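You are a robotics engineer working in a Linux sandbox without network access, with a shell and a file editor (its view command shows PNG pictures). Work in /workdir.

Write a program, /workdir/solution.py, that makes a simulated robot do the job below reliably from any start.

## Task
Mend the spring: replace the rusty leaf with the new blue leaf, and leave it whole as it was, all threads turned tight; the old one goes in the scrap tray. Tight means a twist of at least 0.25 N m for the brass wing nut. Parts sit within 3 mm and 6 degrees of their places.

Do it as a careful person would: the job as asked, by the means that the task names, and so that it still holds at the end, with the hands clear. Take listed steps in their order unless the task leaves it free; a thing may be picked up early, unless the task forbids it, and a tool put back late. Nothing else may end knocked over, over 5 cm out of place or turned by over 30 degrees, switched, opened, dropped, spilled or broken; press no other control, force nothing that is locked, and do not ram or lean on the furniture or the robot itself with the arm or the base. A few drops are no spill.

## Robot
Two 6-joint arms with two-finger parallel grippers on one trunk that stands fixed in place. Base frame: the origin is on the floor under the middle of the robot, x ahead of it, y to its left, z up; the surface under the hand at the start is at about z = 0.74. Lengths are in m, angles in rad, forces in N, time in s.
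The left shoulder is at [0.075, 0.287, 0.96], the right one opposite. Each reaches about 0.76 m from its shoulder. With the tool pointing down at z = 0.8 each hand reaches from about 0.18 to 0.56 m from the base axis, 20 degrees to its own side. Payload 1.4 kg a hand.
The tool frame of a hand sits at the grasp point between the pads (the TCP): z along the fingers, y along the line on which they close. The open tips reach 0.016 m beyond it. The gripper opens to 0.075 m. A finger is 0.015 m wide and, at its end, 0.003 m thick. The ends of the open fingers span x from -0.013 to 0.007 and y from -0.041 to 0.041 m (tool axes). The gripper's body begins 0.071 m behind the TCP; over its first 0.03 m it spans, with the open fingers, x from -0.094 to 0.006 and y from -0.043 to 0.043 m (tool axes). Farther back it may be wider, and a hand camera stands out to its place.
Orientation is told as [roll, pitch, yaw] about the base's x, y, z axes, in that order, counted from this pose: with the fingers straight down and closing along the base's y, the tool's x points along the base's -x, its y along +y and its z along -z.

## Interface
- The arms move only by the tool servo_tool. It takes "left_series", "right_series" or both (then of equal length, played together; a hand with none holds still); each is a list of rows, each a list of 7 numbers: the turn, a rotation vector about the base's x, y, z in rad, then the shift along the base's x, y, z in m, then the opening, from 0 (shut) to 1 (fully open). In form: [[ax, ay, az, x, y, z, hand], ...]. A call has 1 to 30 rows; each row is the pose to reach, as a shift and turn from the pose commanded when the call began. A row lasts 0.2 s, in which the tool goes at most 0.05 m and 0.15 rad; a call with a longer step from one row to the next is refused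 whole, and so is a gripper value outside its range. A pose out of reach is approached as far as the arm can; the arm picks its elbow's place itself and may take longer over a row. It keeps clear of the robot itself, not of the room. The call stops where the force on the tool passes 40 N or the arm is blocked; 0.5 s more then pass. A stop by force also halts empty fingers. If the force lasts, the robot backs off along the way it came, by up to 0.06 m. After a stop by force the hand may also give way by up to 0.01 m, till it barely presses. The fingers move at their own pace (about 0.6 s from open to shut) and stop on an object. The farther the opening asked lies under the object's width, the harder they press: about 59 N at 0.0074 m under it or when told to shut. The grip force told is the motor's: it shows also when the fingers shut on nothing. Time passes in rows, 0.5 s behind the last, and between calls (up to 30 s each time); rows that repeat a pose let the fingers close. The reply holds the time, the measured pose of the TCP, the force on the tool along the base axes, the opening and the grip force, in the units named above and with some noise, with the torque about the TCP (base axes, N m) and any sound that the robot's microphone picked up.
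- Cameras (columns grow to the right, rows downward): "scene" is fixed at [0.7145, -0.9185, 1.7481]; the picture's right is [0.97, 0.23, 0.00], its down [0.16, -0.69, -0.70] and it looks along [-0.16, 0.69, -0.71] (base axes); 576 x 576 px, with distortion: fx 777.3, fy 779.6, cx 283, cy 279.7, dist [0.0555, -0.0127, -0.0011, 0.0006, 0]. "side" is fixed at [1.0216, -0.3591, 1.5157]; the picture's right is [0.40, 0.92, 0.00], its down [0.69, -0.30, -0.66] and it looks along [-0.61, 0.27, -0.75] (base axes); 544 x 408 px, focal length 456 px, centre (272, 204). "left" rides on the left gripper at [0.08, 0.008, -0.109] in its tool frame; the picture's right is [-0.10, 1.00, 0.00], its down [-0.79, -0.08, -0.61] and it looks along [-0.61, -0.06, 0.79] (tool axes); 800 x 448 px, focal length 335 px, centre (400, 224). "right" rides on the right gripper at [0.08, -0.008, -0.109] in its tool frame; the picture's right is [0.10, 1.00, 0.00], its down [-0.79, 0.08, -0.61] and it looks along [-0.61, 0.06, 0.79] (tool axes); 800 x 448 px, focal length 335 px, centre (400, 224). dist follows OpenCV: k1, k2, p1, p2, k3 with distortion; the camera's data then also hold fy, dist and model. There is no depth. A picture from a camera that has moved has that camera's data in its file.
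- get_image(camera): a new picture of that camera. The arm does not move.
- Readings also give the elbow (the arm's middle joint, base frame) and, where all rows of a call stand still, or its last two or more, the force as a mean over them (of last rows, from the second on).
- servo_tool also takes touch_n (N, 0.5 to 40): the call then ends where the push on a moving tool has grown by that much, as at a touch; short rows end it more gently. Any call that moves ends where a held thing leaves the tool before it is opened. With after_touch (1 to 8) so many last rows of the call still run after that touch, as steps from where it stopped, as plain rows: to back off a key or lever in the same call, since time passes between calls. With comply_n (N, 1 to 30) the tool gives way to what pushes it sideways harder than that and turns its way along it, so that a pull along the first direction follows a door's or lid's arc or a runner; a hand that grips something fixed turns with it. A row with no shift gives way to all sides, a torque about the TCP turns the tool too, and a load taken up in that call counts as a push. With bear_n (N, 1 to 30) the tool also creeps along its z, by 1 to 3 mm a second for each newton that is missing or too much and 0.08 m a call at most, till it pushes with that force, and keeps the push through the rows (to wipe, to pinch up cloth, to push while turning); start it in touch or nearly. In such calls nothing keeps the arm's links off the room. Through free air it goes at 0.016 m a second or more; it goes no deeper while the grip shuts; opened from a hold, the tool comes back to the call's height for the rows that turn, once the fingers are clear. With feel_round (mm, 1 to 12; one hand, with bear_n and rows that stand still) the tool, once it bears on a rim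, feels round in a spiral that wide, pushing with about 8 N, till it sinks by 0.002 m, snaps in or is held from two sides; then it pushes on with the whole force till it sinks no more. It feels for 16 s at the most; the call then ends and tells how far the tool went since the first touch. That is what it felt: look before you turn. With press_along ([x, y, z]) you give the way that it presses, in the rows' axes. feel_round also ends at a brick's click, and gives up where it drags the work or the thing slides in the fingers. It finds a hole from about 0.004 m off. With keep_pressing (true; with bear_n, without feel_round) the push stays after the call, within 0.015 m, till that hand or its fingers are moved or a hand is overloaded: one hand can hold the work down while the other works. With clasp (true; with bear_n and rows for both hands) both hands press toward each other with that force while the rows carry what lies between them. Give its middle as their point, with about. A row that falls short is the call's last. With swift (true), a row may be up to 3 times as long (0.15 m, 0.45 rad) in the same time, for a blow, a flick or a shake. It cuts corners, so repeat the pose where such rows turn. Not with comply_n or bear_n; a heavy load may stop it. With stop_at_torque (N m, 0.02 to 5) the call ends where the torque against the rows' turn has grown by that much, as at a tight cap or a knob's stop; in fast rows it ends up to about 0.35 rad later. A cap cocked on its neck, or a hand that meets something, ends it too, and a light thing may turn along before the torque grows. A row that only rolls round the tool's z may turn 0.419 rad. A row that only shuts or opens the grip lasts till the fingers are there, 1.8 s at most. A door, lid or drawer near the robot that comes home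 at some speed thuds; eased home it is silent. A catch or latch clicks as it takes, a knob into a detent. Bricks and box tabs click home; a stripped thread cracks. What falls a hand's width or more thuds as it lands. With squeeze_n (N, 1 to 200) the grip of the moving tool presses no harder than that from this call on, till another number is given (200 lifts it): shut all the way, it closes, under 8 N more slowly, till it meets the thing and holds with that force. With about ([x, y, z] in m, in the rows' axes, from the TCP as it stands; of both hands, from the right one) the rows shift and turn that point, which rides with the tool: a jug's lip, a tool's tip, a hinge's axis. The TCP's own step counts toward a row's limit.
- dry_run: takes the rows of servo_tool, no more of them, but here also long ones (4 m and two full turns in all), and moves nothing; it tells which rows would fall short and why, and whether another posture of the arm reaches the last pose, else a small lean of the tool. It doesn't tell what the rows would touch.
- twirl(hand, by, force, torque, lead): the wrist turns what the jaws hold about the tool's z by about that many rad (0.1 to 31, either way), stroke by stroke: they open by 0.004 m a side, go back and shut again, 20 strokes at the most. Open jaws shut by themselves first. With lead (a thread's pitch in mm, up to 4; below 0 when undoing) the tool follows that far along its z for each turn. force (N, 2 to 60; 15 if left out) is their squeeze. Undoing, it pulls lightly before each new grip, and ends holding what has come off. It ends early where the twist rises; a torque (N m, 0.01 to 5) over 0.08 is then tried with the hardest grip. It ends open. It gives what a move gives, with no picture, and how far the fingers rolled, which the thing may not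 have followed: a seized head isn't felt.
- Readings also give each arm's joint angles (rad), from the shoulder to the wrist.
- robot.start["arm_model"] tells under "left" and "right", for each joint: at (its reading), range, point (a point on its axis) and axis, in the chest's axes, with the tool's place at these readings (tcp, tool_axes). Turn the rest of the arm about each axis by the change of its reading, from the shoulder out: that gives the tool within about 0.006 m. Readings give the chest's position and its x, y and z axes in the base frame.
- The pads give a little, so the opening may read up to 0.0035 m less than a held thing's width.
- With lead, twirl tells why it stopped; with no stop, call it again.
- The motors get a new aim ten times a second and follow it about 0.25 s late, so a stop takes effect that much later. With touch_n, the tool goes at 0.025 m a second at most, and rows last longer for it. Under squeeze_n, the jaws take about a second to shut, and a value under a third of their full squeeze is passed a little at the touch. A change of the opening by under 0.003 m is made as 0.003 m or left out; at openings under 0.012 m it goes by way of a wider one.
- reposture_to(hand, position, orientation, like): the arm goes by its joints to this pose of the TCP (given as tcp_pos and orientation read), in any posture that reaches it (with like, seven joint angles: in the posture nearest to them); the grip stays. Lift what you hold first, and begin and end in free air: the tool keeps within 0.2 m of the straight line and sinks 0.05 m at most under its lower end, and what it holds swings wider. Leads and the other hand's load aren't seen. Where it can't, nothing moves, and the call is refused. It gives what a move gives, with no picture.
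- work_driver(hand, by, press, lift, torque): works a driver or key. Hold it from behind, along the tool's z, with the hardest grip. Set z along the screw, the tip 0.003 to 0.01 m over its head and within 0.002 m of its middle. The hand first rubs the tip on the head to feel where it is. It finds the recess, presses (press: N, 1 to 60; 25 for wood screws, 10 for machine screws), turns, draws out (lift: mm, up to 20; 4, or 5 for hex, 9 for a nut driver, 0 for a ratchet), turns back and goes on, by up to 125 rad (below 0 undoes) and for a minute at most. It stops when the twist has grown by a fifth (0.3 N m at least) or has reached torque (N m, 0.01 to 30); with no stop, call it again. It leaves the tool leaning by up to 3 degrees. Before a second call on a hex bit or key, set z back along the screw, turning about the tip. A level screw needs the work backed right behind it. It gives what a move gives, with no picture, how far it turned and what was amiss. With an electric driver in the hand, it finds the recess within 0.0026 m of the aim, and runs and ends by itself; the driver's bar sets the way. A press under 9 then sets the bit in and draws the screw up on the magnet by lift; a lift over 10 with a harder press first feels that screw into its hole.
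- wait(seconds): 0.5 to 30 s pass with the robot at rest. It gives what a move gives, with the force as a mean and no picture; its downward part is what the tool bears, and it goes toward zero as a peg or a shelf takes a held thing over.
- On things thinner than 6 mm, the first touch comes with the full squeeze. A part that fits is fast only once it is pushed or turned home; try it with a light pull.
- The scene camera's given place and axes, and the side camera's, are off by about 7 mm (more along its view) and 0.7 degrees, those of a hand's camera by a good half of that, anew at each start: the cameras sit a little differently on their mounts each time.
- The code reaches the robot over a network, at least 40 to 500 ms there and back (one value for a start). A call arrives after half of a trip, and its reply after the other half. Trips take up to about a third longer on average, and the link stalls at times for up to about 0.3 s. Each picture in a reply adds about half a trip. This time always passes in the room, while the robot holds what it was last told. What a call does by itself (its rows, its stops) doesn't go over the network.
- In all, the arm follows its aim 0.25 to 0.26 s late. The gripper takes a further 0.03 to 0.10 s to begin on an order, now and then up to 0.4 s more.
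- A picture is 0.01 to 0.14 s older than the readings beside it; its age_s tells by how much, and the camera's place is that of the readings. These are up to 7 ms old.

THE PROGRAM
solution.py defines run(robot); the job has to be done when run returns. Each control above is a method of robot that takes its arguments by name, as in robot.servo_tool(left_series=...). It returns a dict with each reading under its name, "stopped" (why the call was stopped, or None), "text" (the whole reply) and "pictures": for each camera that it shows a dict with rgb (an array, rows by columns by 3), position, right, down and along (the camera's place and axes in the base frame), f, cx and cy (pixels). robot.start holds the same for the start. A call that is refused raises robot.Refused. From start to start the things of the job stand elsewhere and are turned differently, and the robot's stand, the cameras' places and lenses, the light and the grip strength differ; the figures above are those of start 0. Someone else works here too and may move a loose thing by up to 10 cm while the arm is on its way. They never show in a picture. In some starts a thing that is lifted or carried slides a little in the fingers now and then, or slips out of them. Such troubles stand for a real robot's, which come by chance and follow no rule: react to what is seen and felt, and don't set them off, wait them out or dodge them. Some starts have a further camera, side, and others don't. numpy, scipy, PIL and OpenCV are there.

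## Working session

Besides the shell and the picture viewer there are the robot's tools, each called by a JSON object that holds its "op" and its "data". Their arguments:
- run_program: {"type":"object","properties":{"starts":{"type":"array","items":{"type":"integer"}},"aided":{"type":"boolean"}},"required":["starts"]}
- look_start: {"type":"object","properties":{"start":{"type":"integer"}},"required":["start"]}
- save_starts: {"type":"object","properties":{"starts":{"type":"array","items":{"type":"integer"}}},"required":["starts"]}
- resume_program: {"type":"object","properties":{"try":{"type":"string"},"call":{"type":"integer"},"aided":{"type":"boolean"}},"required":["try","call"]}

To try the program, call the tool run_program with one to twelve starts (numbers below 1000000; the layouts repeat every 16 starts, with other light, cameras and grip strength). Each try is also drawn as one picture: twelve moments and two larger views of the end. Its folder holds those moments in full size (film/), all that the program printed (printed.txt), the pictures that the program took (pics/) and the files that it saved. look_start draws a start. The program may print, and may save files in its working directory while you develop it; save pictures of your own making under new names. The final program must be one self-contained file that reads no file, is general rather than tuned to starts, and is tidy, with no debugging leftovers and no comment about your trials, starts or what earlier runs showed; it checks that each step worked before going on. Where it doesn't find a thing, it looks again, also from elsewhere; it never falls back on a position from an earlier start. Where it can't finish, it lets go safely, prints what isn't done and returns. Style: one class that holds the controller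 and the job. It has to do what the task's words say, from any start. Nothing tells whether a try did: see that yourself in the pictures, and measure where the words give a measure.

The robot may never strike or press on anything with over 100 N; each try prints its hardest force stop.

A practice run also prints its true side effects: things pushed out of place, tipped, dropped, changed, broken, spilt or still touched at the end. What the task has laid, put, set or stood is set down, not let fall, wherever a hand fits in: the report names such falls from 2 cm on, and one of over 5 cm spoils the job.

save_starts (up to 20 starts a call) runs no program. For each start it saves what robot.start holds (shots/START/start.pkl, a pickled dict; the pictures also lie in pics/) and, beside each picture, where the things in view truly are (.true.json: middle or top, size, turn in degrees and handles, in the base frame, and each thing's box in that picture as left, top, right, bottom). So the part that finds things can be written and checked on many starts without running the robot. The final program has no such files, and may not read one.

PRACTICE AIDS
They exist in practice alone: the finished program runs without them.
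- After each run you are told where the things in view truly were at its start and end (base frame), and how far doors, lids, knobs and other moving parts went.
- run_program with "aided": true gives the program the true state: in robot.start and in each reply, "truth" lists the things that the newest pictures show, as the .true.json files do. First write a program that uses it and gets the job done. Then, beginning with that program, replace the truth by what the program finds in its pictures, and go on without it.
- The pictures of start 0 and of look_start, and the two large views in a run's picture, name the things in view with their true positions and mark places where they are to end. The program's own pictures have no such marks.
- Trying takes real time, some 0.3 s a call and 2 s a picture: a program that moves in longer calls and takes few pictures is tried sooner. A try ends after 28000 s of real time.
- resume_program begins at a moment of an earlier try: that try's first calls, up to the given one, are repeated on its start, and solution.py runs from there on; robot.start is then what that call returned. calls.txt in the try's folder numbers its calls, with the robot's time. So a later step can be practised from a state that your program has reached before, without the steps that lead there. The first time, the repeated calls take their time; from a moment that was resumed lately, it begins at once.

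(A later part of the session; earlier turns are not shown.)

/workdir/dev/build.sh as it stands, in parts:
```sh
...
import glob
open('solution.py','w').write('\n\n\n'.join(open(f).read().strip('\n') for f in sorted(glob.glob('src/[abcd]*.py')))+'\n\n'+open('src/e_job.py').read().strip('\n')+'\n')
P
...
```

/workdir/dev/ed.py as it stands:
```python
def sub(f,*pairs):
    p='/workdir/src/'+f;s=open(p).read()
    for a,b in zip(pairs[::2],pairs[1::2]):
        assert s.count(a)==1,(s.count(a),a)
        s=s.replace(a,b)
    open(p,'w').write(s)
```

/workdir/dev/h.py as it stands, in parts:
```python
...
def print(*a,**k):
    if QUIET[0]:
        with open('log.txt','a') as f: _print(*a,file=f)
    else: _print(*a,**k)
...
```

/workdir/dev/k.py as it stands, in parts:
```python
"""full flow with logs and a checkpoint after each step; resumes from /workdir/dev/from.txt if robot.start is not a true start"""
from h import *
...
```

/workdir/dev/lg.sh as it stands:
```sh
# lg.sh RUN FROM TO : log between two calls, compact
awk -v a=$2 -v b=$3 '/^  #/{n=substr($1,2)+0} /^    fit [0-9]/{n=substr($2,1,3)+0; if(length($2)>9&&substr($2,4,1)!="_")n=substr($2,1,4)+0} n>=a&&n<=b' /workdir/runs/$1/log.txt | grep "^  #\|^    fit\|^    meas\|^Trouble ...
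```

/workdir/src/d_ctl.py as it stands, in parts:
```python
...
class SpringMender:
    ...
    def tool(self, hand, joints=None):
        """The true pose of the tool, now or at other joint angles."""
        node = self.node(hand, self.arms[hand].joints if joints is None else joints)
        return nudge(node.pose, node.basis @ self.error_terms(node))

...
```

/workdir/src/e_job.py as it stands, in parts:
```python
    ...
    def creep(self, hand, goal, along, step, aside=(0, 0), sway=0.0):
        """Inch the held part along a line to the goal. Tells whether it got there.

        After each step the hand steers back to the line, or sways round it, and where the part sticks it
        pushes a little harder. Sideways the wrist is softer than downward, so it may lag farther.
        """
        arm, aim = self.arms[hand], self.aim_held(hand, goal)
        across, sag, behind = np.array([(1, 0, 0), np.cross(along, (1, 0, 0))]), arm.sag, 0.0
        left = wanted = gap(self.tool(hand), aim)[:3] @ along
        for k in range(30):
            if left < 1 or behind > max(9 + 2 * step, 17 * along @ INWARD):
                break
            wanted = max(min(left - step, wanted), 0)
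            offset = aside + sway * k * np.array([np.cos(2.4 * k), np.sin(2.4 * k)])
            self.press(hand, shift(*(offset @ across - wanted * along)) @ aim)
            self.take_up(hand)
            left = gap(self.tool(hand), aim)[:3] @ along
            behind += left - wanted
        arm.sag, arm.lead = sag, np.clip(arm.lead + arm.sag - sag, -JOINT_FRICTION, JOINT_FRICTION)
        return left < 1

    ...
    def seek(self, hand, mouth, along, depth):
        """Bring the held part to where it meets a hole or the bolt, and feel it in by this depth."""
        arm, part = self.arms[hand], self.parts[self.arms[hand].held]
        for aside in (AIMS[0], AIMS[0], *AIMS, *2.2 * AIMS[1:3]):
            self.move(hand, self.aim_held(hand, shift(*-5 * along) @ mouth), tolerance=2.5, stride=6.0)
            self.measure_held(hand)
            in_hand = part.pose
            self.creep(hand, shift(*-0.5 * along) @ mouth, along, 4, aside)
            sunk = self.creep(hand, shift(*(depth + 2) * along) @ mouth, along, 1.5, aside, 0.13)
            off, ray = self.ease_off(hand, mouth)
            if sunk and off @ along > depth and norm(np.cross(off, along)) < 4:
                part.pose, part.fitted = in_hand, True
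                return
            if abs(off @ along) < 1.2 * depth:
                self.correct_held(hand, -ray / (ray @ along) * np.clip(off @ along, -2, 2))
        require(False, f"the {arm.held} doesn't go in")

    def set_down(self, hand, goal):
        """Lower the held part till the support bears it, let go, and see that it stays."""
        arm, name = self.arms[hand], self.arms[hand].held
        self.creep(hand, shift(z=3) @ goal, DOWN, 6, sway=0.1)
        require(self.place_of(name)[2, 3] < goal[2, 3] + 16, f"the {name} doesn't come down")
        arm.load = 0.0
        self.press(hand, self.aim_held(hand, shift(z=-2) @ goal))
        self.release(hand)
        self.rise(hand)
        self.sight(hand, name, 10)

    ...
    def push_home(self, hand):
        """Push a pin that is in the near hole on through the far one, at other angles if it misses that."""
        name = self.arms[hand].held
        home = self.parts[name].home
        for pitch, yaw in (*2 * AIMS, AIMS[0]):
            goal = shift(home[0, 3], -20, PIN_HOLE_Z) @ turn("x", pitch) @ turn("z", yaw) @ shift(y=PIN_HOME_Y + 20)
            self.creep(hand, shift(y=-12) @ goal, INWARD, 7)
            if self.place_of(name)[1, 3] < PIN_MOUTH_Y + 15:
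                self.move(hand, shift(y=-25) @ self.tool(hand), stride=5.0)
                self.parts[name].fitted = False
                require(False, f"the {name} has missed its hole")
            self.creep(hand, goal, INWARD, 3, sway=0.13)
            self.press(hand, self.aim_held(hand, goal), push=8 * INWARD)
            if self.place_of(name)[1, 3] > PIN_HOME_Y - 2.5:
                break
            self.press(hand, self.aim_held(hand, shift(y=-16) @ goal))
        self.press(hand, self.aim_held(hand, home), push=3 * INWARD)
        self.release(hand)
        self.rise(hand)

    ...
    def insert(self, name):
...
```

```bash
cd /workdir; cp -r src src_bak12b; cat > /tmp/e.py <<'E'
import sys; sys.path.insert(0,'/workdir/dev')
from ed import sub
sub('e_job.py','''        After each step the hand steers back to the line, or sways round it, and where the part sticks it
        pushes a little harder. Sideways the wrist is softer than downward, so it may lag farther.
''','''        After each step the hand steers back to the line. Where the part sticks, it pushes a little harder
        and sways round the line. Sideways the wrist is softer than downward, so it may lag farther.
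''','''arm.sag, 0.0
        left = wanted = gap(self.tool(hand), aim)[:3] @ along
        for k in range(30):
''','''arm.sag, 0.0
        left = wanted = gap(self.tool(hand), aim)[:3] @ along
        stuck = 0
        for _ in range(30):
''','''            offset = aside + sway * k * np.array([np.cos(2.4 * k), np.sin(2.4 * k)])
''','''            offset = aside + sway * stuck * np.array([np.cos(2.4 * stuck), np.sin(2.4 * stuck)])
''','''            left = gap(self.tool(hand), aim)[:3] @ along
            behind += left - wanted
''','''            before, left = left, gap(self.tool(hand), aim)[:3] @ along
            stuck += left > before - step / 3
            behind += left - wanted
''','''along, 1.5, aside, 0.13)''','''along, 1.5, aside, 0.2)''','''INWARD, 3, sway=0.13)''','''INWARD, 3, sway=0.2)''','''DOWN, 6, sway=0.1)''','''DOWN, 6, sway=0.15)''')
E
python3 /tmp/e.py; cat > dev/from.txt <<E
/workdir/runs/061_start1007/cp_8.pkl 8 9
/workdir/runs/061_start1014/cp_8.pkl 8 9
/workdir/runs/060_start911/cp_10.pkl 10 11
E
cat runs/061_start1007/printed.txt runs/061_start1014/printed.txt runs/060_start911/printed.txt | cut -c1-600; python3 -c "
import sys; sys.path.insert(0,'dev'); import k; print('ok')"; sh dev/lg.sh 061_start1007 330 420 150 | grep -v "    fit" | head -75
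```

```text
0:#13 1:#13 2:#29 3:#44 [#175 DROP nut at [  8. -73.  87.]] [#176 dropped] 4:#183 [#195 the fingers have caught the leaf below too] 5:#221 [#251 DROP rusty leaf at [ -27. -148.   66.]] [#252 dropped] 6:#282 [#290 DROP blue leaf at [-141. -114.   21.]] [#291 dropped] 7:#330 [#485 the short leaf doesn't go in] 8:#528 [#537 the nut is not well between the fingers] 9:#721 10:#818 11:#866 12:#866 13:#867 t=1778 real=1467
0:#13 1:#34 2:#51 3:#67 4:#207 [#216 DROP short leaf at [ 1.  1. 99.]] [#217 dropped] [#230 DROP short leaf at [  1.   0. 109.]] [#231 dropped] [#245 DROP short leaf at [  0.   1. 115.]] [#246 dropped] 5:#270 6:#313 7:#353 8:#484 9:#645 10:#846 11:#892 12:#892 13:#893 t=1679 real=1408
0:#13 1:#13 2:#28 3:#47 4:#193 5:#212 6:#254 7:#304 8:#364 9:#521 10:#674 11:#718 12:#718 13:#719 t=1477 real=1234
ok
fit 330 stand n 295 s0.87 a0.81 [0.1 0.3 -1.5 | 0.44 -0.58 0.22]
fit 330 blue leaf n 249 s0.95 a0.92 [-0.4 -0.7 0.8 | -0.15 0.03 -0.13]
meas blue leaf 0.87 (0.4 0.7 84.8 | -0.2 0.0 180.0) 
=== step 8 put on the short leaf
#331 l -> (-285 90 89) off [1.2 1.5 0.0] F [-1 -0 2] w 52.8 
fit 332 stand n 490 s0.81 a0.67 [0.3 0.5 1.2 | 0.05 0.40 0.14]
fit 332 short leaf n 204 s0.95 a0.95 [-0.0 -0.1 -0.4 | -0.01 -0.05 -0.00]
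meas short leaf 0.90 (-282.2 93.8 10.8 | -0.0 -0.0 60.4) 
#333 l -> (-284 90 43) off [1.1 0.4 0.2] F [ 1 -0 2] w 52.8 
fit 334 stand n 445 s0.73 a0.64 [-0.5 -1.0 -0.2 | 0.01 -0.00 -0.26]
fit 334 short leaf n 249 s0.95 a0.92 [0.4 -0.3 -0.8 | -0.02 -0.28 -0.06]
meas short leaf 0.87 (-281.8 94.0 10.4 | -0.0 -0.3 60.4) 
#335 l -> (-284 90 19) off [0.2 0.4 0.0] F [-1 -0 2] w 52.8 
#336 open left 0 -> 34.8 f 50
#337 l -> (-284 90 53) off [-1.1 -1.0 0.2] F [-0 0 -6] w 34.8 
#338 l -> (-4 -55 137) off [-0.9 -0.7 -0.0] F [-0 -0 -2] w 34.8 
fit 339 stand n 332 s0.84 a0.79 [1.0 -2.9 -2.4 | 0.21 -0.19 -0.37]
fit 339 short leaf n 290 s0.93 a0.81 [0.4 0.1 -1.0 | -0.24 -0.27 -0.15]
meas short leaf 0.75 (-1.4 -53.1 129.6 | -0.4 0.0 0.1) in hand (-0.7 0.1 9.9 | 179.7 -24.7 -179.8)
#340 l -> (-5 -0 128) off [-1.5 -0.9 -0.2] F [-4 -2 -4] w 34.8 
fit 341 stand n 0 s0.00 a0.00 [0.0 0.0 0.0 | 0.00 0.00 0.00]
fit 341 short leaf n 295 s0.95 a0.81 [0.9 -0.3 -1.3 | -0.30 -0.35 -0.40]
meas short leaf 0.77 (-1.2 -1.2 118.6 | -0.1 -0.0 -0.4) in hand (-1.0 -0.3 10.4 | 179.5 -24.6 -179.6)
#342 l -> (-5 0 124) off [0.8 0.2 2.2] F [-5 -1 -3] w 34.8 
#343 l -> (-5 0 124) off [1.6 0.4 1.0] F [ 1 0 -0] w 34.8 
#344 l -> (-5 0 123) off [2.2 0.4 1.8] F [ 2 1 -2] w 34.8 
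#345 l -> (-5 0 123) off [2.2 0.5 1.9] F [ 2 1 -3] w 34.8 
#346 l -> (-5 0 123) off [1.9 0.5 1.7] F [ 3 -0 -1] w 34.8 
#347 l -> (-5 -0 123) off [1.5 0.0 1.4] F [-1 0 -2] w 34.8 
#348 l -> (-6 0 123) off [2.0 0.5 1.6] F [3 1 0] w 34.8 
#349 l -> (-5 1 123) off [-0.2 -0.7 1.3] F [-5 -1 -3] w 34.8 
#350 l -> (-5 -1 123) off [0.8 0.8 2.0] F [ 3 0 -2] w 34.8 
#351 l -> (-6 1 123) off [1.0 -0.3 2.2] F [ 4 0 -0] w 34.8 
#352 l -> (-5 1 125) off [0.0 0.0 0.0] F [ 1 -0 -3] w 34.8 
fit 353 stand n 17 s0.80 a0.71 [0.4 1.8 0.3 | 0.24 0.04 -0.70]
fit 353 short leaf n 291 s0.95 a0.82 [0.5 0.1 -0.9 | -0.32 -0.31 -0.16]
meas short leaf 0.78 (0.3 0.9 116.2 | -0.0 -0.3 0.3) in hand (-0.9 0.1 9.9 | 179.6 -24.7 -179.8)
#354 l -> (-8 0 130) off [-0.4 -0.0 -3.7] F [ 3 0 -4] w 34.8 
#355 l -> (-8 0 130) off [-2.0 -0.2 -1.8] F [ 2 1 -4] w 34.8 
#356 l -> (-8 0 130) off [-0.8 -0.6 0.3] F [ 3 0 -4] w 34.8 
fit 357 stand n 0 s0.00 a0.00 [0.0 0.0 0.0 | 0.00 0.00 0.00]
fit 357 short leaf n 294 s0.97 a0.85 [-2.0 0.1 0.4 | 0.06 -0.14 0.16]
meas short leaf 0.83 (-2.9 -0.4 119.7 | -0.0 0.1 0.2) in hand (-1.4 -0.0 11.9 | 179.7 -24.5 180.0)
#358 l -> (-6 -0 126) off [0.2 0.2 3.1] F [-4 -1 -3] w 34.8 
#359 l -> (-6 -0 125) off [2.2 1.3 3.0] F [ 0 0 -2] w 34.8 
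#360 l -> (-6 -0 125) off [1.0 -0.2 -0.3] F [-2 0 -2] w 34.8 
#361 l -> (-6 -0 123) off [1.0 0.6 1.4] F [-2 0 -2] w 34.8 
#362 l -> (-6 -0 123) off [1.1 -0.2 1.5] F [-1 0 -0] w 34.8 
#363 l -> (-6 0 123) off [0.9 0.3 1.5] F [-1 -0 -2] w 34.8 
#364 l -> (-6 -0 123) off [1.0 -0.7 1.5] F [0 1 0] w 34.8 
#365 l -> (-7 0 123) off [1.2 1.0 1.8] F [ 1 -0 0] w 34.8 
#366 l -> (-6 0 123) off [0.7 -0.6 1.6] F [ 4 1 -0] w 34.8 
#367 l -> (-6 -1 123) off [1.4 0.5 1.6] F [ 2 1 -1] w 34.8 
#368 l -> (-7 1 123) off [1.3 0.6 1.5] F [-0 -1 -1] w 34.8 
#369 l -> (-5 1 124) off [-0.2 -0.2 0.2] F [-3 -1 -2] w 34.8 
fit 370 stand n 15 s0.79 a0.00 [3.3 1.2 1.2 | 0.14 0.42 0.62]
fit 370 short leaf n 294 s0.97 a0.84 [-2.2 0.1 0.5 | 0.03 -0.14 0.14]
meas short leaf 0.81 (0.6 0.9 114.2 | -0.0 -0.1 -0.3) in hand (-1.3 -0.0 11.8 | 179.7 -24.5 -180.0)
#371 l -> (-6 -0 129) off [-1.4 -1.0 -1.7] F [ 1 -0 -5] w 34.8 
fit 372 stand n 0 s0.00 a0.00 [0.0 0.0 0.0 | 0.00 0.00 0.00]
fit 372 short leaf n 293 s0.97 a0.90 [-0.8 0.0 0.8 | 0.23 0.11 -0.05]
meas short leaf 0.88 (-2.1 -1.0 117.9 | -0.1 0.7 -0.1) in hand (-1.2 0.0 11.0 | 179.9 -24.7 -179.9)
#373 l -> (-6 -0 124) off [1.1 0.8 2.4] F [ 1 -0 -3] w 34.8 
#374 l -> (-6 -0 124) off [0.0 -0.1 0.7] F [-2 -1 -3] w 34.8 
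#375 l -> (-6 -0 123) off [-0.0 0.2 1.2] F [-7 -2 -4] w 34.8 
#376 l -> (-6 -0 123) off [0.2 -0.0 1.5] F [-2 -1 -2] w 34.8 
#377 l -> (-6 0 123) off [0.2 -0.3 1.5] F [-3 -1 -2] w 34.8 
#378 l -> (-5 -0 123) off [-0.1 -0.2 1.2] F [-2 0 -1] w 34.8 
#379 l -> (-6 0 123) off [1.8 0.5 1.7] F [2 0 0] w 34.8 
#380 l -> (-5 0 123) off [0.6 0.3 1.5] F [-1 -0 -1] w 34.8 
#381 l -> (-6 -1 123) off [1.8 0.2 1.7] F [3 2 0] w 34.8 
#382 l -> (-6 1 123) off [1.5 -0.2 1.8] F [-2 -1 -2] w 34.8 
#383 l -> (-5 1 124) off [0.2 -0.0 0.2] F [-3 -1 -3] w 34.8 
fit 384 stand n 0 s0.79 a0.00 [0.3 1.4 1.6 | -0.28 0.44 0.42]
fit 384 short leaf n 293 s0.97 a0.88 [-0.7 0.1 0.8 | 0.10 0.11 -0.01]
```

```bash
cd /workdir; sed -i 's/along, 1.5, aside, 0.2)/along, 1.5, aside, 0.25)/' src/e_job.py; grep -n "aside, 0.25" src/e_job.py
```

```text
129:            sunk = self.creep(hand, shift(*(depth + 2) * along) @ mouth, along, 1.5, aside, 0.25)
```

{"op": "resume_program", "data": {"try": "061_start1007", "call": 330}}

```text
start 1007: the program ran to its end; ended at 829 s after 53 calls; force stops 0; side effects: none; picture: runs/066_start1007/film.png
truly, at the start (base frame, m): long black leaf middle [0.47, 0.046, 0.804], turned -45.0 degrees; blue leaf middle [0.305, 0.108, 0.749], turned -49.0 degrees; short black leaf middle [0.47, 0.046, 0.826], turned -45.0 degrees; red clip pin middle [0.389, 0.118, 0.824], turned -45.0 degrees; red clip pin middle [0.542, -0.035, 0.824], turned -45.0 degrees; brass wing nut middle [0.47, 0.046, 0.844], turned -45.0 degrees; rusty leaf middle [0.47, 0.046, 0.815], turned -45.0 degrees; scrap top [0.566, -0.24, 0.744], turned -45.0 degrees; scrap tray middle [0.566, -0.24, 0.752], turned -45.0 degrees
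truly, at the end (base frame, m): long black leaf middle [0.47, 0.046, 0.804], turned -45.0 degrees; blue leaf middle [0.47, 0.047, 0.815], turned -45.0 degrees; short black leaf middle [0.47, 0.046, 0.827], turned -44.0 degrees; red clip pin middle [0.359, -0.135, 0.747], turned -136.0 degrees; red clip pin middle [0.449, -0.031, 0.747], turned 26.0 degrees; brass wing nut middle [0.4, 0.026, 0.75], turned 88.0 degrees; rusty leaf middle [0.556, -0.232, 0.753], turned 139.0 degrees; scrap top [0.566, -0.24, 0.744], turned -45.0 degrees; leaflet middle [0.615, 0.146, 0.873], turned -36.0 degrees; scrap tray middle [0.566, -0.24, 0.752], turned -45.0 degrees
8:#383 t=828 real=62
```

{"op": "resume_program", "data": {"try": "061_start1014", "call": 353}}

```text
start 1014: the program ran to its end; ended at 814 s after 48 calls; force stops 0; side effects: none; picture: runs/067_start1014/film.png
truly, at the start (base frame, m): long black leaf middle [0.47, 0.046, 0.804], turned -45.0 degrees; blue leaf middle [0.255, 0.145, 0.749], turned -39.0 degrees; short black leaf middle [0.47, 0.046, 0.826], turned -45.0 degrees; red clip pin middle [0.389, 0.118, 0.824], turned -45.0 degrees; red clip pin middle [0.542, -0.035, 0.824], turned -45.0 degrees; brass wing nut middle [0.47, 0.046, 0.844], turned -45.0 degrees; rusty leaf middle [0.47, 0.046, 0.815], turned -45.0 degrees; scrap top [0.566, -0.24, 0.744], turned -45.0 degrees; scrap tray middle [0.566, -0.24, 0.752], turned -45.0 degrees
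truly, at the end (base frame, m): long black leaf middle [0.47, 0.046, 0.804], turned -45.0 degrees; blue leaf middle [0.47, 0.046, 0.815], turned -45.0 degrees; short black leaf middle [0.469, 0.046, 0.826], turned -45.0 degrees; red clip pin middle [0.363, -0.113, 0.747], turned -135.0 degrees; red clip pin middle [0.443, -0.032, 0.747], turned 31.0 degrees; brass wing nut middle [0.37, 0.281, 0.752], turned 45.0 degrees; rusty leaf middle [0.55, -0.229, 0.753], turned 139.0 degrees; scrap top [0.566, -0.24, 0.744], turned -45.0 degrees; leaflet middle [0.681, 0.077, 0.873], turned -49.0 degrees; scrap tray middle [0.566, -0.24, 0.752], turned -45.0 degrees
8:#401 t=814 real=58
```

{"op": "resume_program", "data": {"try": "060_start911", "call": 521}}

```text
start 911: the program ran to its end; ended at 1267 s after 60 calls; force stops 0; side effects: none; picture: runs/068_start911/film.png
truly, at the start (base frame, m): long black leaf middle [0.47, 0.046, 0.804], turned -45.0 degrees; blue leaf middle [0.305, 0.108, 0.749], turned -49.0 degrees; short black leaf middle [0.47, 0.046, 0.826], turned -45.0 degrees; red clip pin middle [0.389, 0.118, 0.824], turned -45.0 degrees; red clip pin middle [0.542, -0.035, 0.824], turned -45.0 degrees; brass wing nut middle [0.47, 0.046, 0.844], turned -45.0 degrees; rusty leaf middle [0.47, 0.046, 0.815], turned -45.0 degrees; scrap top [0.566, -0.24, 0.744], turned -45.0 degrees; scrap tray middle [0.566, -0.24, 0.752], turned -45.0 degrees
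truly, at the end (base frame, m): long black leaf middle [0.47, 0.046, 0.804], turned -45.0 degrees; blue leaf middle [0.47, 0.046, 0.815], turned -45.0 degrees; short black leaf middle [0.47, 0.045, 0.826], turned -45.0 degrees; red clip pin middle [0.389, 0.118, 0.824], turned -45.0 degrees; red clip pin middle [0.373, -0.116, 0.747], turned -119.0 degrees; brass wing nut middle [0.47, 0.046, 0.844], turned 33.0 degrees; rusty leaf middle [0.562, -0.234, 0.753], turned 139.0 degrees; scrap top [0.566, -0.24, 0.744], turned -45.0 degrees; leaflet middle [0.615, 0.146, 0.873], turned -36.0 degrees; scrap tray middle [0.566, -0.24, 0.752], turned -45.0 degrees
10:#581 t=1266 real=78
```

```bash
cd /workdir; : > dev/from.txt; cat dev/drop.txt dev/pre.txt; cp -r src src_bak12c
```

```text
0 0
```

{"op": "run_program", "data": {"starts": [1104,1105,1106,1107,1108,1109,1110,1114,1115,1117,1118,1119]}}

```text
start 1104: the program ran to its end; ended at 1338 s after 628 calls; force stops 0; side effects: none; picture: runs/069_start1104/film.png
truly, at the start (base frame, m): long black leaf middle [0.47, 0.046, 0.804], turned -45.0 degrees; blue leaf middle [0.281, 0.096, 0.749], turned -50.0 degrees; short black leaf middle [0.47, 0.046, 0.826], turned -45.0 degrees; red clip pin middle [0.389, 0.118, 0.824], turned -45.0 degrees; red clip pin middle [0.542, -0.035, 0.824], turned -45.0 degrees; brass wing nut middle [0.47, 0.046, 0.844], turned -45.0 degrees; rusty leaf middle [0.47, 0.046, 0.815], turned -45.0 degrees; scrap top [0.566, -0.24, 0.744], turned -45.0 degrees; scrap tray middle [0.566, -0.24, 0.752], turned -45.0 degrees
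truly, at the end (base frame, m): long black leaf middle [0.47, 0.046, 0.804], turned -45.0 degrees; blue leaf middle [0.471, 0.046, 0.815], turned -45.0 degrees; short black leaf middle [0.471, 0.046, 0.826], turned -45.0 degrees; red clip pin middle [0.389, 0.117, 0.824], turned -44.0 degrees; red clip pin middle [0.542, -0.035, 0.824], turned -45.0 degrees; brass wing nut middle [0.47, 0.046, 0.844], turned 23.0 degrees; rusty leaf middle [0.561, -0.235, 0.753], turned -41.0 degrees; scrap top [0.566, -0.24, 0.744], turned -45.0 degrees; scrap tray middle [0.566, -0.24, 0.752], turned -45.0 degrees; leaflet middle [0.69, 0.267, 0.873], turned -39.0 degrees
0:#13 1:#13 2:#29 3:#46 4:#188 5:#209 6:#258 7:#306 [#310 no hand can get at the short leaf] 8:#363 9:#524 10:#580 11:#627 12:#627 13:#628 t=1338 real=1375

start 1105: the program ran to its end; ended at 1122 s after 528 calls; force stops 0; side effects: none; picture: runs/069_start1105/film.png
truly, at the start (base frame, m): long black leaf middle [0.435, 0.223, 0.804], turned -45.0 degrees; blue leaf middle [0.24, 0.178, 0.749], turned -36.0 degrees; short black leaf middle [0.435, 0.223, 0.826], turned -45.0 degrees; red clip pin middle [0.354, 0.295, 0.824], turned -45.0 degrees; red clip pin middle [0.507, 0.142, 0.824], turned -45.0 degrees; brass wing nut middle [0.435, 0.223, 0.844], turned -45.0 degrees; rusty leaf middle [0.435, 0.223, 0.815], turned -45.0 degrees; scrap top [0.53, -0.063, 0.744], turned -45.0 degrees; scrap tray middle [0.53, -0.063, 0.752], turned -45.0 degrees; leaflet middle [0.594, 0.416, 0.873], turned -63.0 degrees
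truly, at the end (base frame, m): long black leaf middle [0.435, 0.223, 0.804], turned -45.0 degrees; blue leaf middle [0.434, 0.223, 0.815], turned -45.0 degrees; short black leaf middle [0.435, 0.223, 0.826], turned -45.0 degrees; red clip pin middle [0.353, 0.295, 0.824], turned -45.0 degrees; red clip pin middle [0.506, 0.142, 0.824], turned -44.0 degrees; brass wing nut middle [0.435, 0.223, 0.844], turned 50.0 degrees; rusty leaf middle [0.523, -0.058, 0.753], turned -45.0 degrees; scrap top [0.53, -0.063, 0.744], turned -45.0 degrees; leaflet middle [0.594, 0.416, 0.873], turned -63.0 degrees
0:#13 1:#27 2:#44 3:#60 4:#195 5:#212 6:#232 7:#262 8:#304 9:#451 10:#489 11:#527 12:#527 13:#528 t=1122 real=1194

start 1106: the program ran to its end; ended at 1291 s after 583 calls; force stops 0; side effects: none; picture: runs/069_start1106/film.png
truly, at the start (base frame, m): long black leaf middle [0.4, 0.187, 0.804], turned -45.0 degrees; blue leaf middle [0.267, 0.146, 0.749], turned -37.0 degrees; short black leaf middle [0.4, 0.187, 0.826], turned -45.0 degrees; red clip pin middle [0.318, 0.259, 0.824], turned -45.0 degrees; red clip pin middle [0.471, 0.106, 0.824], turned -45.0 degrees; brass wing nut middle [0.4, 0.187, 0.844], turned -45.0 degrees; rusty leaf middle [0.4, 0.187, 0.815], turned -45.0 degrees; scrap top [0.495, -0.099, 0.744], turned -45.0 degrees; leaflet middle [0.5, 0.342, 0.873], turned -57.0 degrees; scrap tray middle [0.495, -0.099, 0.752], turned -45.0 degrees
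truly, at the end (base frame, m): long black leaf middle [0.4, 0.187, 0.804], turned -45.0 degrees; blue leaf middle [0.4, 0.187, 0.815], turned -45.0 degrees; short black leaf middle [0.399, 0.187, 0.826], turned -45.0 degrees; red clip pin middle [0.318, 0.259, 0.824], turned -45.0 degrees; red clip pin middle [0.471, 0.106, 0.824], turned -45.0 degrees; brass wing nut middle [0.4, 0.187, 0.844], turned 43.0 degrees; rusty leaf middle [0.49, -0.098, 0.753], turned -45.0 degrees; scrap top [0.495, -0.099, 0.744], turned -45.0 degrees; leaflet middle [0.5, 0.342, 0.873], turned -57.0 degrees; scrap tray middle [0.495, -0.099, 0.752], turned -45.0 degrees
0:#13 1:#29 2:#46 3:#62 4:#190 5:#207 6:#233 7:#265 8:#299 9:#451 10:#493 11:#582 12:#582 13:#583 t=1291 real=1257

start 1107: the program ran to its end; ended at 1175 s after 526 calls; force stops 0; side effects: none; picture: runs/069_start1107/film.png
truly, at the start (base frame, m): long black leaf middle [0.47, 0.258, 0.804], turned -45.0 degrees; blue leaf middle [0.209, 0.439, 0.749], turned -51.0 degrees; short black leaf middle [0.47, 0.258, 0.826], turned -45.0 degrees; red clip pin middle [0.389, 0.33, 0.824], turned -45.0 degrees; red clip pin middle [0.542, 0.177, 0.824], turned -45.0 degrees; brass wing nut middle [0.47, 0.258, 0.844], turned -45.0 degrees; rusty leaf middle [0.47, 0.258, 0.815], turned -45.0 degrees; scrap top [0.566, -0.028, 0.744], turned -45.0 degrees; scrap tray middle [0.566, -0.028, 0.752], turned -45.0 degrees; leaflet middle [0.561, 0.487, 0.873], turned -66.0 degrees
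truly, at the end (base frame, m): long black leaf middle [0.47, 0.258, 0.804], turned -45.0 degrees; blue leaf middle [0.469, 0.258, 0.815], turned -45.0 degrees; short black leaf middle [0.471, 0.258, 0.826], turned -45.0 degrees; red clip pin middle [0.389, 0.33, 0.824], turned -44.0 degrees; red clip pin middle [0.542, 0.177, 0.824], turned -45.0 degrees; brass wing nut middle [0.47, 0.258, 0.844], turned 55.0 degrees; rusty leaf middle [0.563, -0.025, 0.753], turned -45.0 degrees; scrap top [0.566, -0.028, 0.744], turned -45.0 degrees; leaflet middle [0.561, 0.487, 0.873], turned -66.0 degrees
0:#13 1:#13 2:#28 3:#47 4:#183 5:#201 6:#221 7:#255 8:#288 9:#436 10:#487 11:#525 12:#525 13:#526 t=1175 real=1195

start 1108: the program ran to its end; ended at 1148 s after 517 calls; force stops 0; side effects: none; picture: runs/069_start1108/film.png
truly, at the start (base frame, m): long black leaf middle [0.435, 0.223, 0.804], turned -45.0 degrees; blue leaf middle [0.305, 0.289, 0.749], turned -139.0 degrees; short black leaf middle [0.435, 0.223, 0.826], turned -45.0 degrees; red clip pin middle [0.354, 0.294, 0.824], turned -45.0 degrees; red clip pin middle [0.507, 0.142, 0.824], turned -45.0 degrees; brass wing nut middle [0.435, 0.223, 0.844], turned -45.0 degrees; rusty leaf middle [0.435, 0.223, 0.815], turned -45.0 degrees; scrap top [0.53, -0.064, 0.744], turned -45.0 degrees; scrap tray middle [0.53, -0.064, 0.752], turned -45.0 degrees; leaflet middle [0.662, 0.426, 0.873], turned -35.0 degrees
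truly, at the end (base frame, m): long black leaf middle [0.435, 0.223, 0.804], turned -45.0 degrees; blue leaf middle [0.436, 0.222, 0.815], turned 135.0 degrees; short black leaf middle [0.435, 0.224, 0.826], turned -45.0 degrees; red clip pin middle [0.354, 0.294, 0.824], turned -45.0 degrees; red clip pin middle [0.506, 0.142, 0.824], turned -45.0 degrees; brass wing nut middle [0.435, 0.223, 0.844], turned 57.0 degrees; rusty leaf middle [0.523, -0.056, 0.753], turned -45.0 degrees; scrap top [0.53, -0.064, 0.744], turned -45.0 degrees; leaflet middle [0.662, 0.426, 0.873], turned -35.0 degrees
0:#13 1:#29 2:#45 3:#61 4:#190 5:#207 6:#227 7:#262 8:#289 9:#440 10:#479 11:#516 12:#516 13:#517 t=1148 real=1193

start 1109: the program ran to its end; ended at 1210 s after 559 calls; force stops 0; side effects: none; picture: runs/069_start1109/film.png
truly, at the start (base frame, m): long black leaf middle [0.399, 0.117, 0.804], turned -45.0 degrees; blue leaf middle [0.277, 0.191, 0.749], turned 37.0 degrees; short black leaf middle [0.399, 0.117, 0.826], turned -45.0 degrees; red clip pin middle [0.318, 0.189, 0.824], turned -45.0 degrees; red clip pin middle [0.471, 0.036, 0.824], turned -45.0 degrees; brass wing nut middle [0.399, 0.117, 0.844], turned -45.0 degrees; rusty leaf middle [0.399, 0.117, 0.815], turned -45.0 degrees; scrap top [0.426, -0.066, 0.744], turned 144.0 degrees; scrap tray middle [0.426, -0.066, 0.752], turned 144.0 degrees; leaflet middle [0.524, 0.386, 0.873], turned -43.0 degrees
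truly, at the end (base frame, m): long black leaf middle [0.399, 0.117, 0.804], turned -45.0 degrees; blue leaf middle [0.399, 0.117, 0.815], turned 135.0 degrees; short black leaf middle [0.399, 0.117, 0.826], turned -45.0 degrees; red clip pin middle [0.318, 0.188, 0.824], turned -46.0 degrees; red clip pin middle [0.471, 0.036, 0.824], turned -45.0 degrees; brass wing nut middle [0.399, 0.117, 0.844], turned -151.0 degrees; rusty leaf middle [0.422, -0.064, 0.753], turned -40.0 degrees; scrap top [0.426, -0.066, 0.744], turned 144.0 degrees; leaflet middle [0.524, 0.386, 0.873], turned -43.0 degrees; scrap tray middle [0.426, -0.066, 0.752], turned 144.0 degrees
0:#13 1:#29 2:#46 3:#63 [#184 stopped in row 8 (left hand): the held thing left the tool; the commanded pose is now the ] 4:#209 5:#230 6:#251 7:#284 8:#312 9:#464 10:#499 11:#558 12:#558 13:#559 t=1210 real=1240

start 1110: the program ran to its end; ended at 1384 s after 604 calls; force stops 0; side effects: none; picture: runs/069_start1110/film.png
truly, at the start (base frame, m): long black leaf middle [0.47, 0.046, 0.804], turned -45.0 degrees; blue leaf middle [0.255, 0.145, 0.749], turned -39.0 degrees; short black leaf middle [0.47, 0.046, 0.826], turned -45.0 degrees; red clip pin middle [0.389, 0.118, 0.824], turned -45.0 degrees; red clip pin middle [0.542, -0.035, 0.824], turned -45.0 degrees; brass wing nut middle [0.47, 0.046, 0.844], turned -45.0 degrees; rusty leaf middle [0.47, 0.046, 0.815], turned -45.0 degrees; scrap top [0.566, -0.24, 0.744], turned -45.0 degrees; scrap tray middle [0.566, -0.24, 0.752], turned -45.0 degrees
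truly, at the end (base frame, m): long black leaf middle [0.47, 0.046, 0.804], turned -45.0 degrees; blue leaf middle [0.47, 0.046, 0.815], turned -45.0 degrees; short black leaf middle [0.469, 0.046, 0.826], turned -45.0 degrees; red clip pin middle [0.389, 0.118, 0.824], turned -44.0 degrees; red clip pin middle [0.542, -0.035, 0.824], turned -45.0 degrees; brass wing nut middle [0.47, 0.046, 0.844], turned 29.0 degrees; rusty leaf middle [0.559, -0.239, 0.753], turned 139.0 degrees; scrap top [0.566, -0.24, 0.744], turned -45.0 degrees; scrap tray middle [0.566, -0.24, 0.752], turned -45.0 degrees
0:#13 1:#27 2:#44 3:#63 4:#201 5:#219 6:#262 7:#295 8:#346 9:#515 10:#561 11:#603 12:#603 13:#604 t=1384 real=1291

start 1114: the program ran to its end; ended at 1537 s after 695 calls; force stops 0; side effects: none; picture: runs/069_start1114/film.png
truly, at the start (base frame, m): long black leaf middle [0.47, 0.046, 0.804], turned -45.0 degrees; blue leaf middle [0.259, 0.111, 0.749], turned -38.0 degrees; short black leaf middle [0.47, 0.046, 0.826], turned -45.0 degrees; red clip pin middle [0.389, 0.118, 0.824], turned -45.0 degrees; red clip pin middle [0.542, -0.035, 0.824], turned -45.0 degrees; brass wing nut middle [0.47, 0.046, 0.844], turned -45.0 degrees; rusty leaf middle [0.47, 0.046, 0.815], turned -45.0 degrees; scrap top [0.566, -0.24, 0.744], turned -45.0 degrees; scrap tray middle [0.566, -0.24, 0.752], turned -45.0 degrees; leaflet middle [0.594, 0.259, 0.873], turned -45.0 degrees
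truly, at the end (base frame, m): long black leaf middle [0.47, 0.046, 0.804], turned -45.0 degrees; blue leaf middle [0.47, 0.046, 0.815], turned -45.0 degrees; short black leaf middle [0.471, 0.046, 0.826], turned -46.0 degrees; red clip pin middle [0.389, 0.118, 0.824], turned -46.0 degrees; red clip pin middle [0.542, -0.035, 0.824], turned -45.0 degrees; brass wing nut middle [0.47, 0.046, 0.844], turned 30.0 degrees; rusty leaf middle [0.558, -0.234, 0.753], turned -41.0 degrees; scrap top [0.566, -0.24, 0.744], turned -45.0 degrees; leaflet middle [0.594, 0.259, 0.873], turned -45.0 degrees; scrap tray middle [0.566, -0.24, 0.752], turned -45.0 degrees
0:#13 [#21 something is in the right hand's way] 1:#38 2:#58 3:#77 4:#240 [#248 the short leaf is not where it was in the hand] 5:#261 6:#309 7:#343 8:#379 9:#563 10:#646 11:#694 12:#694 13:#695 t=1537 real=1385

start 1115: the program ran to its end; ended at 1399 s after 556 calls; force stops 0; side effects: none; picture: runs/069_start1115/film.png
truly, at the start (base frame, m): long black leaf middle [0.4, 0.258, 0.804], turned -45.0 degrees; blue leaf middle [0.169, 0.404, 0.749], turned -62.0 degrees; short black leaf middle [0.4, 0.258, 0.826], turned -45.0 degrees; red clip pin middle [0.318, 0.33, 0.824], turned -45.0 degrees; red clip pin middle [0.471, 0.177, 0.824], turned -45.0 degrees; brass wing nut middle [0.4, 0.258, 0.844], turned -45.0 degrees; rusty leaf middle [0.4, 0.258, 0.815], turned -45.0 degrees; scrap top [0.422, 0.081, 0.744], turned -43.0 degrees; leaflet middle [0.491, 0.47, 0.873], turned -65.0 degrees; scrap tray middle [0.422, 0.081, 0.752], turned -43.0 degrees
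truly, at the end (base frame, m): long black leaf middle [0.4, 0.258, 0.804], turned -45.0 degrees; blue leaf middle [0.399, 0.258, 0.815], turned -45.0 degrees; short black leaf middle [0.4, 0.258, 0.826], turned -45.0 degrees; red clip pin middle [0.318, 0.329, 0.824], turned -45.0 degrees; red clip pin middle [0.471, 0.177, 0.824], turned -44.0 degrees; brass wing nut middle [0.4, 0.258, 0.844], turned 48.0 degrees; rusty leaf middle [0.422, 0.08, 0.753], turned -47.0 degrees; scrap top [0.422, 0.081, 0.744], turned -43.0 degrees; leaflet middle [0.491, 0.47, 0.873], turned -65.0 degrees; scrap tray middle [0.422, 0.081, 0.752], turned -43.0 degrees
0:#13 1:#30 2:#46 3:#61 4:#182 5:#199 6:#219 7:#272 8:#303 9:#452 10:#493 11:#555 12:#555 13:#556 t=1399 real=1300

start 1117: the program ran to its end; ended at 1381 s after 634 calls; force stops 0; side effects: none; picture: runs/069_start1117/film.png
truly, at the start (base frame, m): long black leaf middle [0.47, 0.046, 0.804], turned -45.0 degrees; blue leaf middle [0.24, 0.139, 0.749], turned -52.0 degrees; short black leaf middle [0.47, 0.046, 0.826], turned -45.0 degrees; red clip pin middle [0.389, 0.118, 0.824], turned -45.0 degrees; red clip pin middle [0.542, -0.035, 0.824], turned -45.0 degrees; brass wing nut middle [0.47, 0.046, 0.844], turned -45.0 degrees; rusty leaf middle [0.47, 0.046, 0.815], turned -45.0 degrees; scrap top [0.566, -0.24, 0.744], turned -45.0 degrees; leaflet middle [0.565, 0.268, 0.873], turned -25.0 degrees; scrap tray middle [0.566, -0.24, 0.752], turned -45.0 degrees
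truly, at the end (base frame, m): long black leaf middle [0.47, 0.046, 0.804], turned -45.0 degrees; blue leaf middle [0.47, 0.047, 0.815], turned -45.0 degrees; short black leaf middle [0.471, 0.046, 0.826], turned -45.0 degrees; red clip pin middle [0.388, 0.118, 0.824], turned -45.0 degrees; red clip pin middle [0.542, -0.035, 0.824], turned -45.0 degrees; brass wing nut middle [0.47, 0.046, 0.844], turned 30.0 degrees; rusty leaf middle [0.558, -0.236, 0.753], turned -41.0 degrees; scrap top [0.566, -0.24, 0.744], turned -45.0 degrees; leaflet middle [0.565, 0.268, 0.873], turned -25.0 degrees; scrap tray middle [0.566, -0.24, 0.752], turned -45.0 degrees
0:#13 1:#27 2:#48 3:#64 4:#200 5:#218 6:#234 7:#266 8:#317 9:#494 10:#548 11:#595 12:#633 13:#634 t=1381 real=1316

start 1118: the program ran to its end; ended at 1418 s after 605 calls; force stops 0; side effects: none; picture: runs/069_start1118/film.png
truly, at the start (base frame, m): long black leaf middle [0.435, 0.081, 0.804], turned -45.0 degrees; blue leaf middle [0.255, 0.15, 0.749], turned -65.0 degrees; short black leaf middle [0.435, 0.081, 0.826], turned -45.0 degrees; red clip pin middle [0.354, 0.153, 0.824], turned -45.0 degrees; red clip pin middle [0.507, 0.0, 0.824], turned -45.0 degrees; brass wing nut middle [0.435, 0.081, 0.844], turned -45.0 degrees; rusty leaf middle [0.435, 0.081, 0.815], turned -45.0 degrees; scrap top [0.53, -0.205, 0.744], turned -45.0 degrees; scrap tray middle [0.53, -0.205, 0.752], turned -45.0 degrees; leaflet middle [0.602, 0.306, 0.873], turned -51.0 degrees
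truly, at the end (base frame, m): long black leaf middle [0.435, 0.081, 0.804], turned -45.0 degrees; blue leaf middle [0.435, 0.081, 0.815], turned -45.0 degrees; short black leaf middle [0.434, 0.081, 0.826], turned -45.0 degrees; red clip pin middle [0.354, 0.153, 0.824], turned -45.0 degrees; red clip pin middle [0.506, 0.0, 0.824], turned -45.0 degrees; brass wing nut middle [0.435, 0.081, 0.844], turned 30.0 degrees; rusty leaf middle [0.526, -0.203, 0.753], turned 139.0 degrees; scrap top [0.53, -0.205, 0.744], turned -45.0 degrees; leaflet middle [0.602, 0.306, 0.873], turned -51.0 degrees; scrap tray middle [0.53, -0.205, 0.752], turned -45.0 degrees
0:#13 1:#13 2:#29 3:#45 4:#189 5:#207 6:#252 7:#313 8:#345 9:#517 10:#558 11:#604 12:#604 13:#605 t=1418 real=1334

start 1119: the program ran to its end; ended at 1373 s after 647 calls; force stops 0; side effects: none; picture: runs/069_start1119/film.png
truly, at the start (base frame, m): long black leaf middle [0.47, 0.046, 0.804], turned -45.0 degrees; blue leaf middle [0.305, 0.108, 0.749], turned -49.0 degrees; short black leaf middle [0.47, 0.046, 0.826], turned -45.0 degrees; red clip pin middle [0.389, 0.118, 0.824], turned -45.0 degrees; red clip pin middle [0.542, -0.035, 0.824], turned -45.0 degrees; brass wing nut middle [0.47, 0.046, 0.844], turned -45.0 degrees; rusty leaf middle [0.47, 0.046, 0.815], turned -45.0 degrees; scrap top [0.566, -0.24, 0.744], turned -45.0 degrees; leaflet middle [0.615, 0.146, 0.873], turned -36.0 degrees; scrap tray middle [0.566, -0.24, 0.752], turned -45.0 degrees
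truly, at the end (base frame, m): long black leaf middle [0.47, 0.046, 0.804], turned -45.0 degrees; blue leaf middle [0.47, 0.046, 0.815], turned -45.0 degrees; short black leaf middle [0.47, 0.045, 0.826], turned -45.0 degrees; red clip pin middle [0.389, 0.118, 0.824], turned -45.0 degrees; red clip pin middle [0.541, -0.035, 0.824], turned -45.0 degrees; brass wing nut middle [0.47, 0.046, 0.844], turned 24.0 degrees; rusty leaf middle [0.561, -0.239, 0.753], turned 139.0 degrees; scrap top [0.566, -0.24, 0.744], turned -45.0 degrees; scrap tray middle [0.566, -0.24, 0.752], turned -45.0 degrees; leaflet middle [0.615, 0.146, 0.873], turned -36.0 degrees
0:#13 1:#13 2:#30 3:#46 4:#183 5:#205 6:#249 7:#287 8:#341 [#353 stopped in row 8 (left hand): the held thing left the tool; the commanded pose is now the ] 9:#522 10:#565 11:#646 12:#646 13:#647 t=1372 real=1324
```

```bash
cd /workdir; sh dev/lg.sh 069_start1114 13 30 150 | grep -v "^fit" | head -40; echo; sh dev/lg.sh 069_start1114 244 252 150 | head -24; echo;  sh dev/lg.sh 069_start1104 305 318 150 | grep -v "^fit" | head -30
```

```text
#14 r -> (-194 -103 90) off [-1.3 -0.7 1.0] F [-0 0 1] w 44.9 
meas blue leaf 0.92 (-195.5 -104.4 17.6 | 0.0 0.0 -172.8) 
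#16 r -> (-194 -104 44) off [0.6 -1.0 -1.4] F [0 1 1] w 44.9 
meas blue leaf 0.93 (-195.4 -105.0 18.1 | 0.1 0.1 -173.2) 
#18 r -> (-194 -105 40) off [-0.0 -1.1 -0.6] F [-0 2 -1] w 44.9 
#19 r -> (-194 -105 20) off [-0.3 -0.6 19.3] F [-0 2 -1] w 44.9 SHORT
#20 r -> (-194 -105 20) off [-0.0 -0.8 18.6] F [0 4 0] w 44.9 SHORT
#21 r -> (-194 -105 20) off [-0.1 -0.9 18.6] F [-0 3 0] w 44.9 SHORT
Trouble: something is in the right hand's way
#23 r -> (-194 -106 74) off [-0.6 3.1 4.3] F [ 1 -0 -2] w 44.9 
=== step 1 make room
#24 r -> (155 -419 265) off [-3.0 1.8 8.2] F [1 0 0] w 44.9 
#25 l -> (-193 -105 89) off [-2.3 0.1 -0.1] F [0 1 1] w 44.9 
meas blue leaf 0.96 (-195.8 -103.8 17.4 | 0.0 0.2 -172.6) 
#27 l -> (-193 -104 43) off [0.2 -0.3 -0.1] F [1 0 2] w 44.9 
meas blue leaf 0.86 (-196.0 -103.8 17.4 | 0.0 0.3 -172.6) 
#29 l -> (-194 -103 39) off [0.4 -0.4 -0.5] F [-1 0 2] w 44.9 
#30 l -> (-194 -103 19) off [-0.3 -0.6 -0.3] F [1 0 2] w 44.9 

#244 open left 0 -> 34.7 f 54
#245 l -> (-6 1 124) off [-0.7 -0.1 -4.1] F [ 1 0 -6] w 34.9 
#246 l -> (-6 1 137) off [-4.9 -2.2 -5.7] F [-1 -0 -5] w 34.9 
#247 l -> (-34 96 46) off [-5.1 -1.8 1.5] F [-0 -1 -2] w 34.9 
fit 248 stand n 526 s0.80 a0.61 [-0.9 2.8 1.7 | 0.78 0.49 -0.39]
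fit 248 short leaf n 382 s0.89 a0.39 [-0.1 0.4 1.1 | 0.92 1.88 0.24]
meas short leaf 0.00 (-32.0 91.1 35.9 | -1.2 -0.0 0.4) in hand (0.1 0.0 11.9 | 180.0 -30.9 180.0)
fit 248 short leaf n 371 s0.88 a0.41 [-0.7 0.5 5.4 | 0.34 3.73 0.12]
meas short leaf 0.00 (-32.0 91.1 35.9 | -1.2 -0.0 0.4) in hand (0.1 0.0 11.9 | 180.0 -30.9 180.0)
Trouble: the short leaf is not where it was in the hand
#250 l -> (-38 92 61) off [-4.0 -2.6 -4.5] F [-0 -1 -7] w 34.9 
#251 l -> (-314 84 51) off [-0.5 -0.5 -0.8] F [ 0 -1 -2] w 34.9 
#252 l -> (-314 84 45) off [0.9 -0.3 -0.5] F [-0 0 -2] w 34.9 

#305 l -> (-0 0 128) off [-1.6 -0.6 -2.3] F [-0 0 -2] w 52.9 
meas blue leaf 0.88 (0.2 0.6 85.1 | 0.2 -0.1 -179.8) 
=== step 8 put on the short leaf
#307 l -> (-34 97 90) off [0.9 -0.8 1.5] F [-2 -0 2] w 52.9 
meas short leaf 0.82 (-29.6 97.8 11.4 | -0.0 0.2 -0.3) 
#309 l -> (-34 98 44) off [0.5 0.1 -0.3] F [ 0 -0 2] w 52.9 
meas short leaf 0.00 (-29.6 97.8 11.2 | 0.0 0.0 -0.3) 
meas short leaf 0.00 (-29.6 97.8 11.2 | 0.0 0.0 -0.3) 
meas short leaf 0.00 (-29.6 97.8 11.4 | -0.0 0.2 -0.3) 
meas short leaf 0.00 (-29.6 97.8 11.4 | -0.0 0.2 -0.3) 
meas short leaf 0.78 (50.2 70.3 11.3 | 0.0 0.3 -0.5) 
meas short leaf 0.49 (55.9 69.7 0.3 | -180.0 -0.3 -0.5) 
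meas short leaf 0.45 (45.0 71.0 5.9 | 179.6 2.0 -0.7) 
meas short leaf 0.00 (41.2 70.0 0.0 | 180.0 0.0 0.0) 
meas short leaf 0.00 (41.2 70.0 0.0 | 180.0 0.0 0.0) 
meas short leaf 0.00 (13.3 93.6 17.3 | 90.0 0.0 180.0) 
meas short leaf 0.00 (13.3 93.6 17.3 | 90.0 0.0 180.0) 
meas short leaf 0.00 (13.3 93.6 17.3 | 90.0 0.0 180.0) 
meas short leaf 0.00 (13.3 93.6 17.3 | 90.0 0.0 180.0) 
meas short leaf 0.00 (13.3 93.0 17.3 | 90.0 0.0 180.0) 
meas short leaf 0.00 (13.3 93.0 17.3 | 90.0 0.0 180.0) 
meas short leaf 0.00 (13.3 93.0 19.4 | 58.0 0.0 180.0) 
meas short leaf 0.00 (13.3 93.0 19.4 | 58.0 0.0 180.0) 
meas short leaf 0.00 (13.3 93.0 17.3 | 90.0 0.0 180.0) 
meas short leaf 0.00 (13.3 93.0 17.3 | 90.0 0.0 180.0) 
meas short leaf 0.00 (13.3 93.0 15.2 | 122.0 0.0 180.0) 
meas short leaf 0.00 (13.3 93.0 15.2 | 122.0 0.0 180.0) 
meas short leaf 0.00 (13.3 85.6 17.3 | 90.0 0.0 -0.0) 
meas short leaf 0.00 (13.3 85.6 17.3 | 90.0 0.0 -0.0) 
meas short leaf 0.00 (13.3 85.6 17.3 | 90.0 0.0 -0.0) 
```

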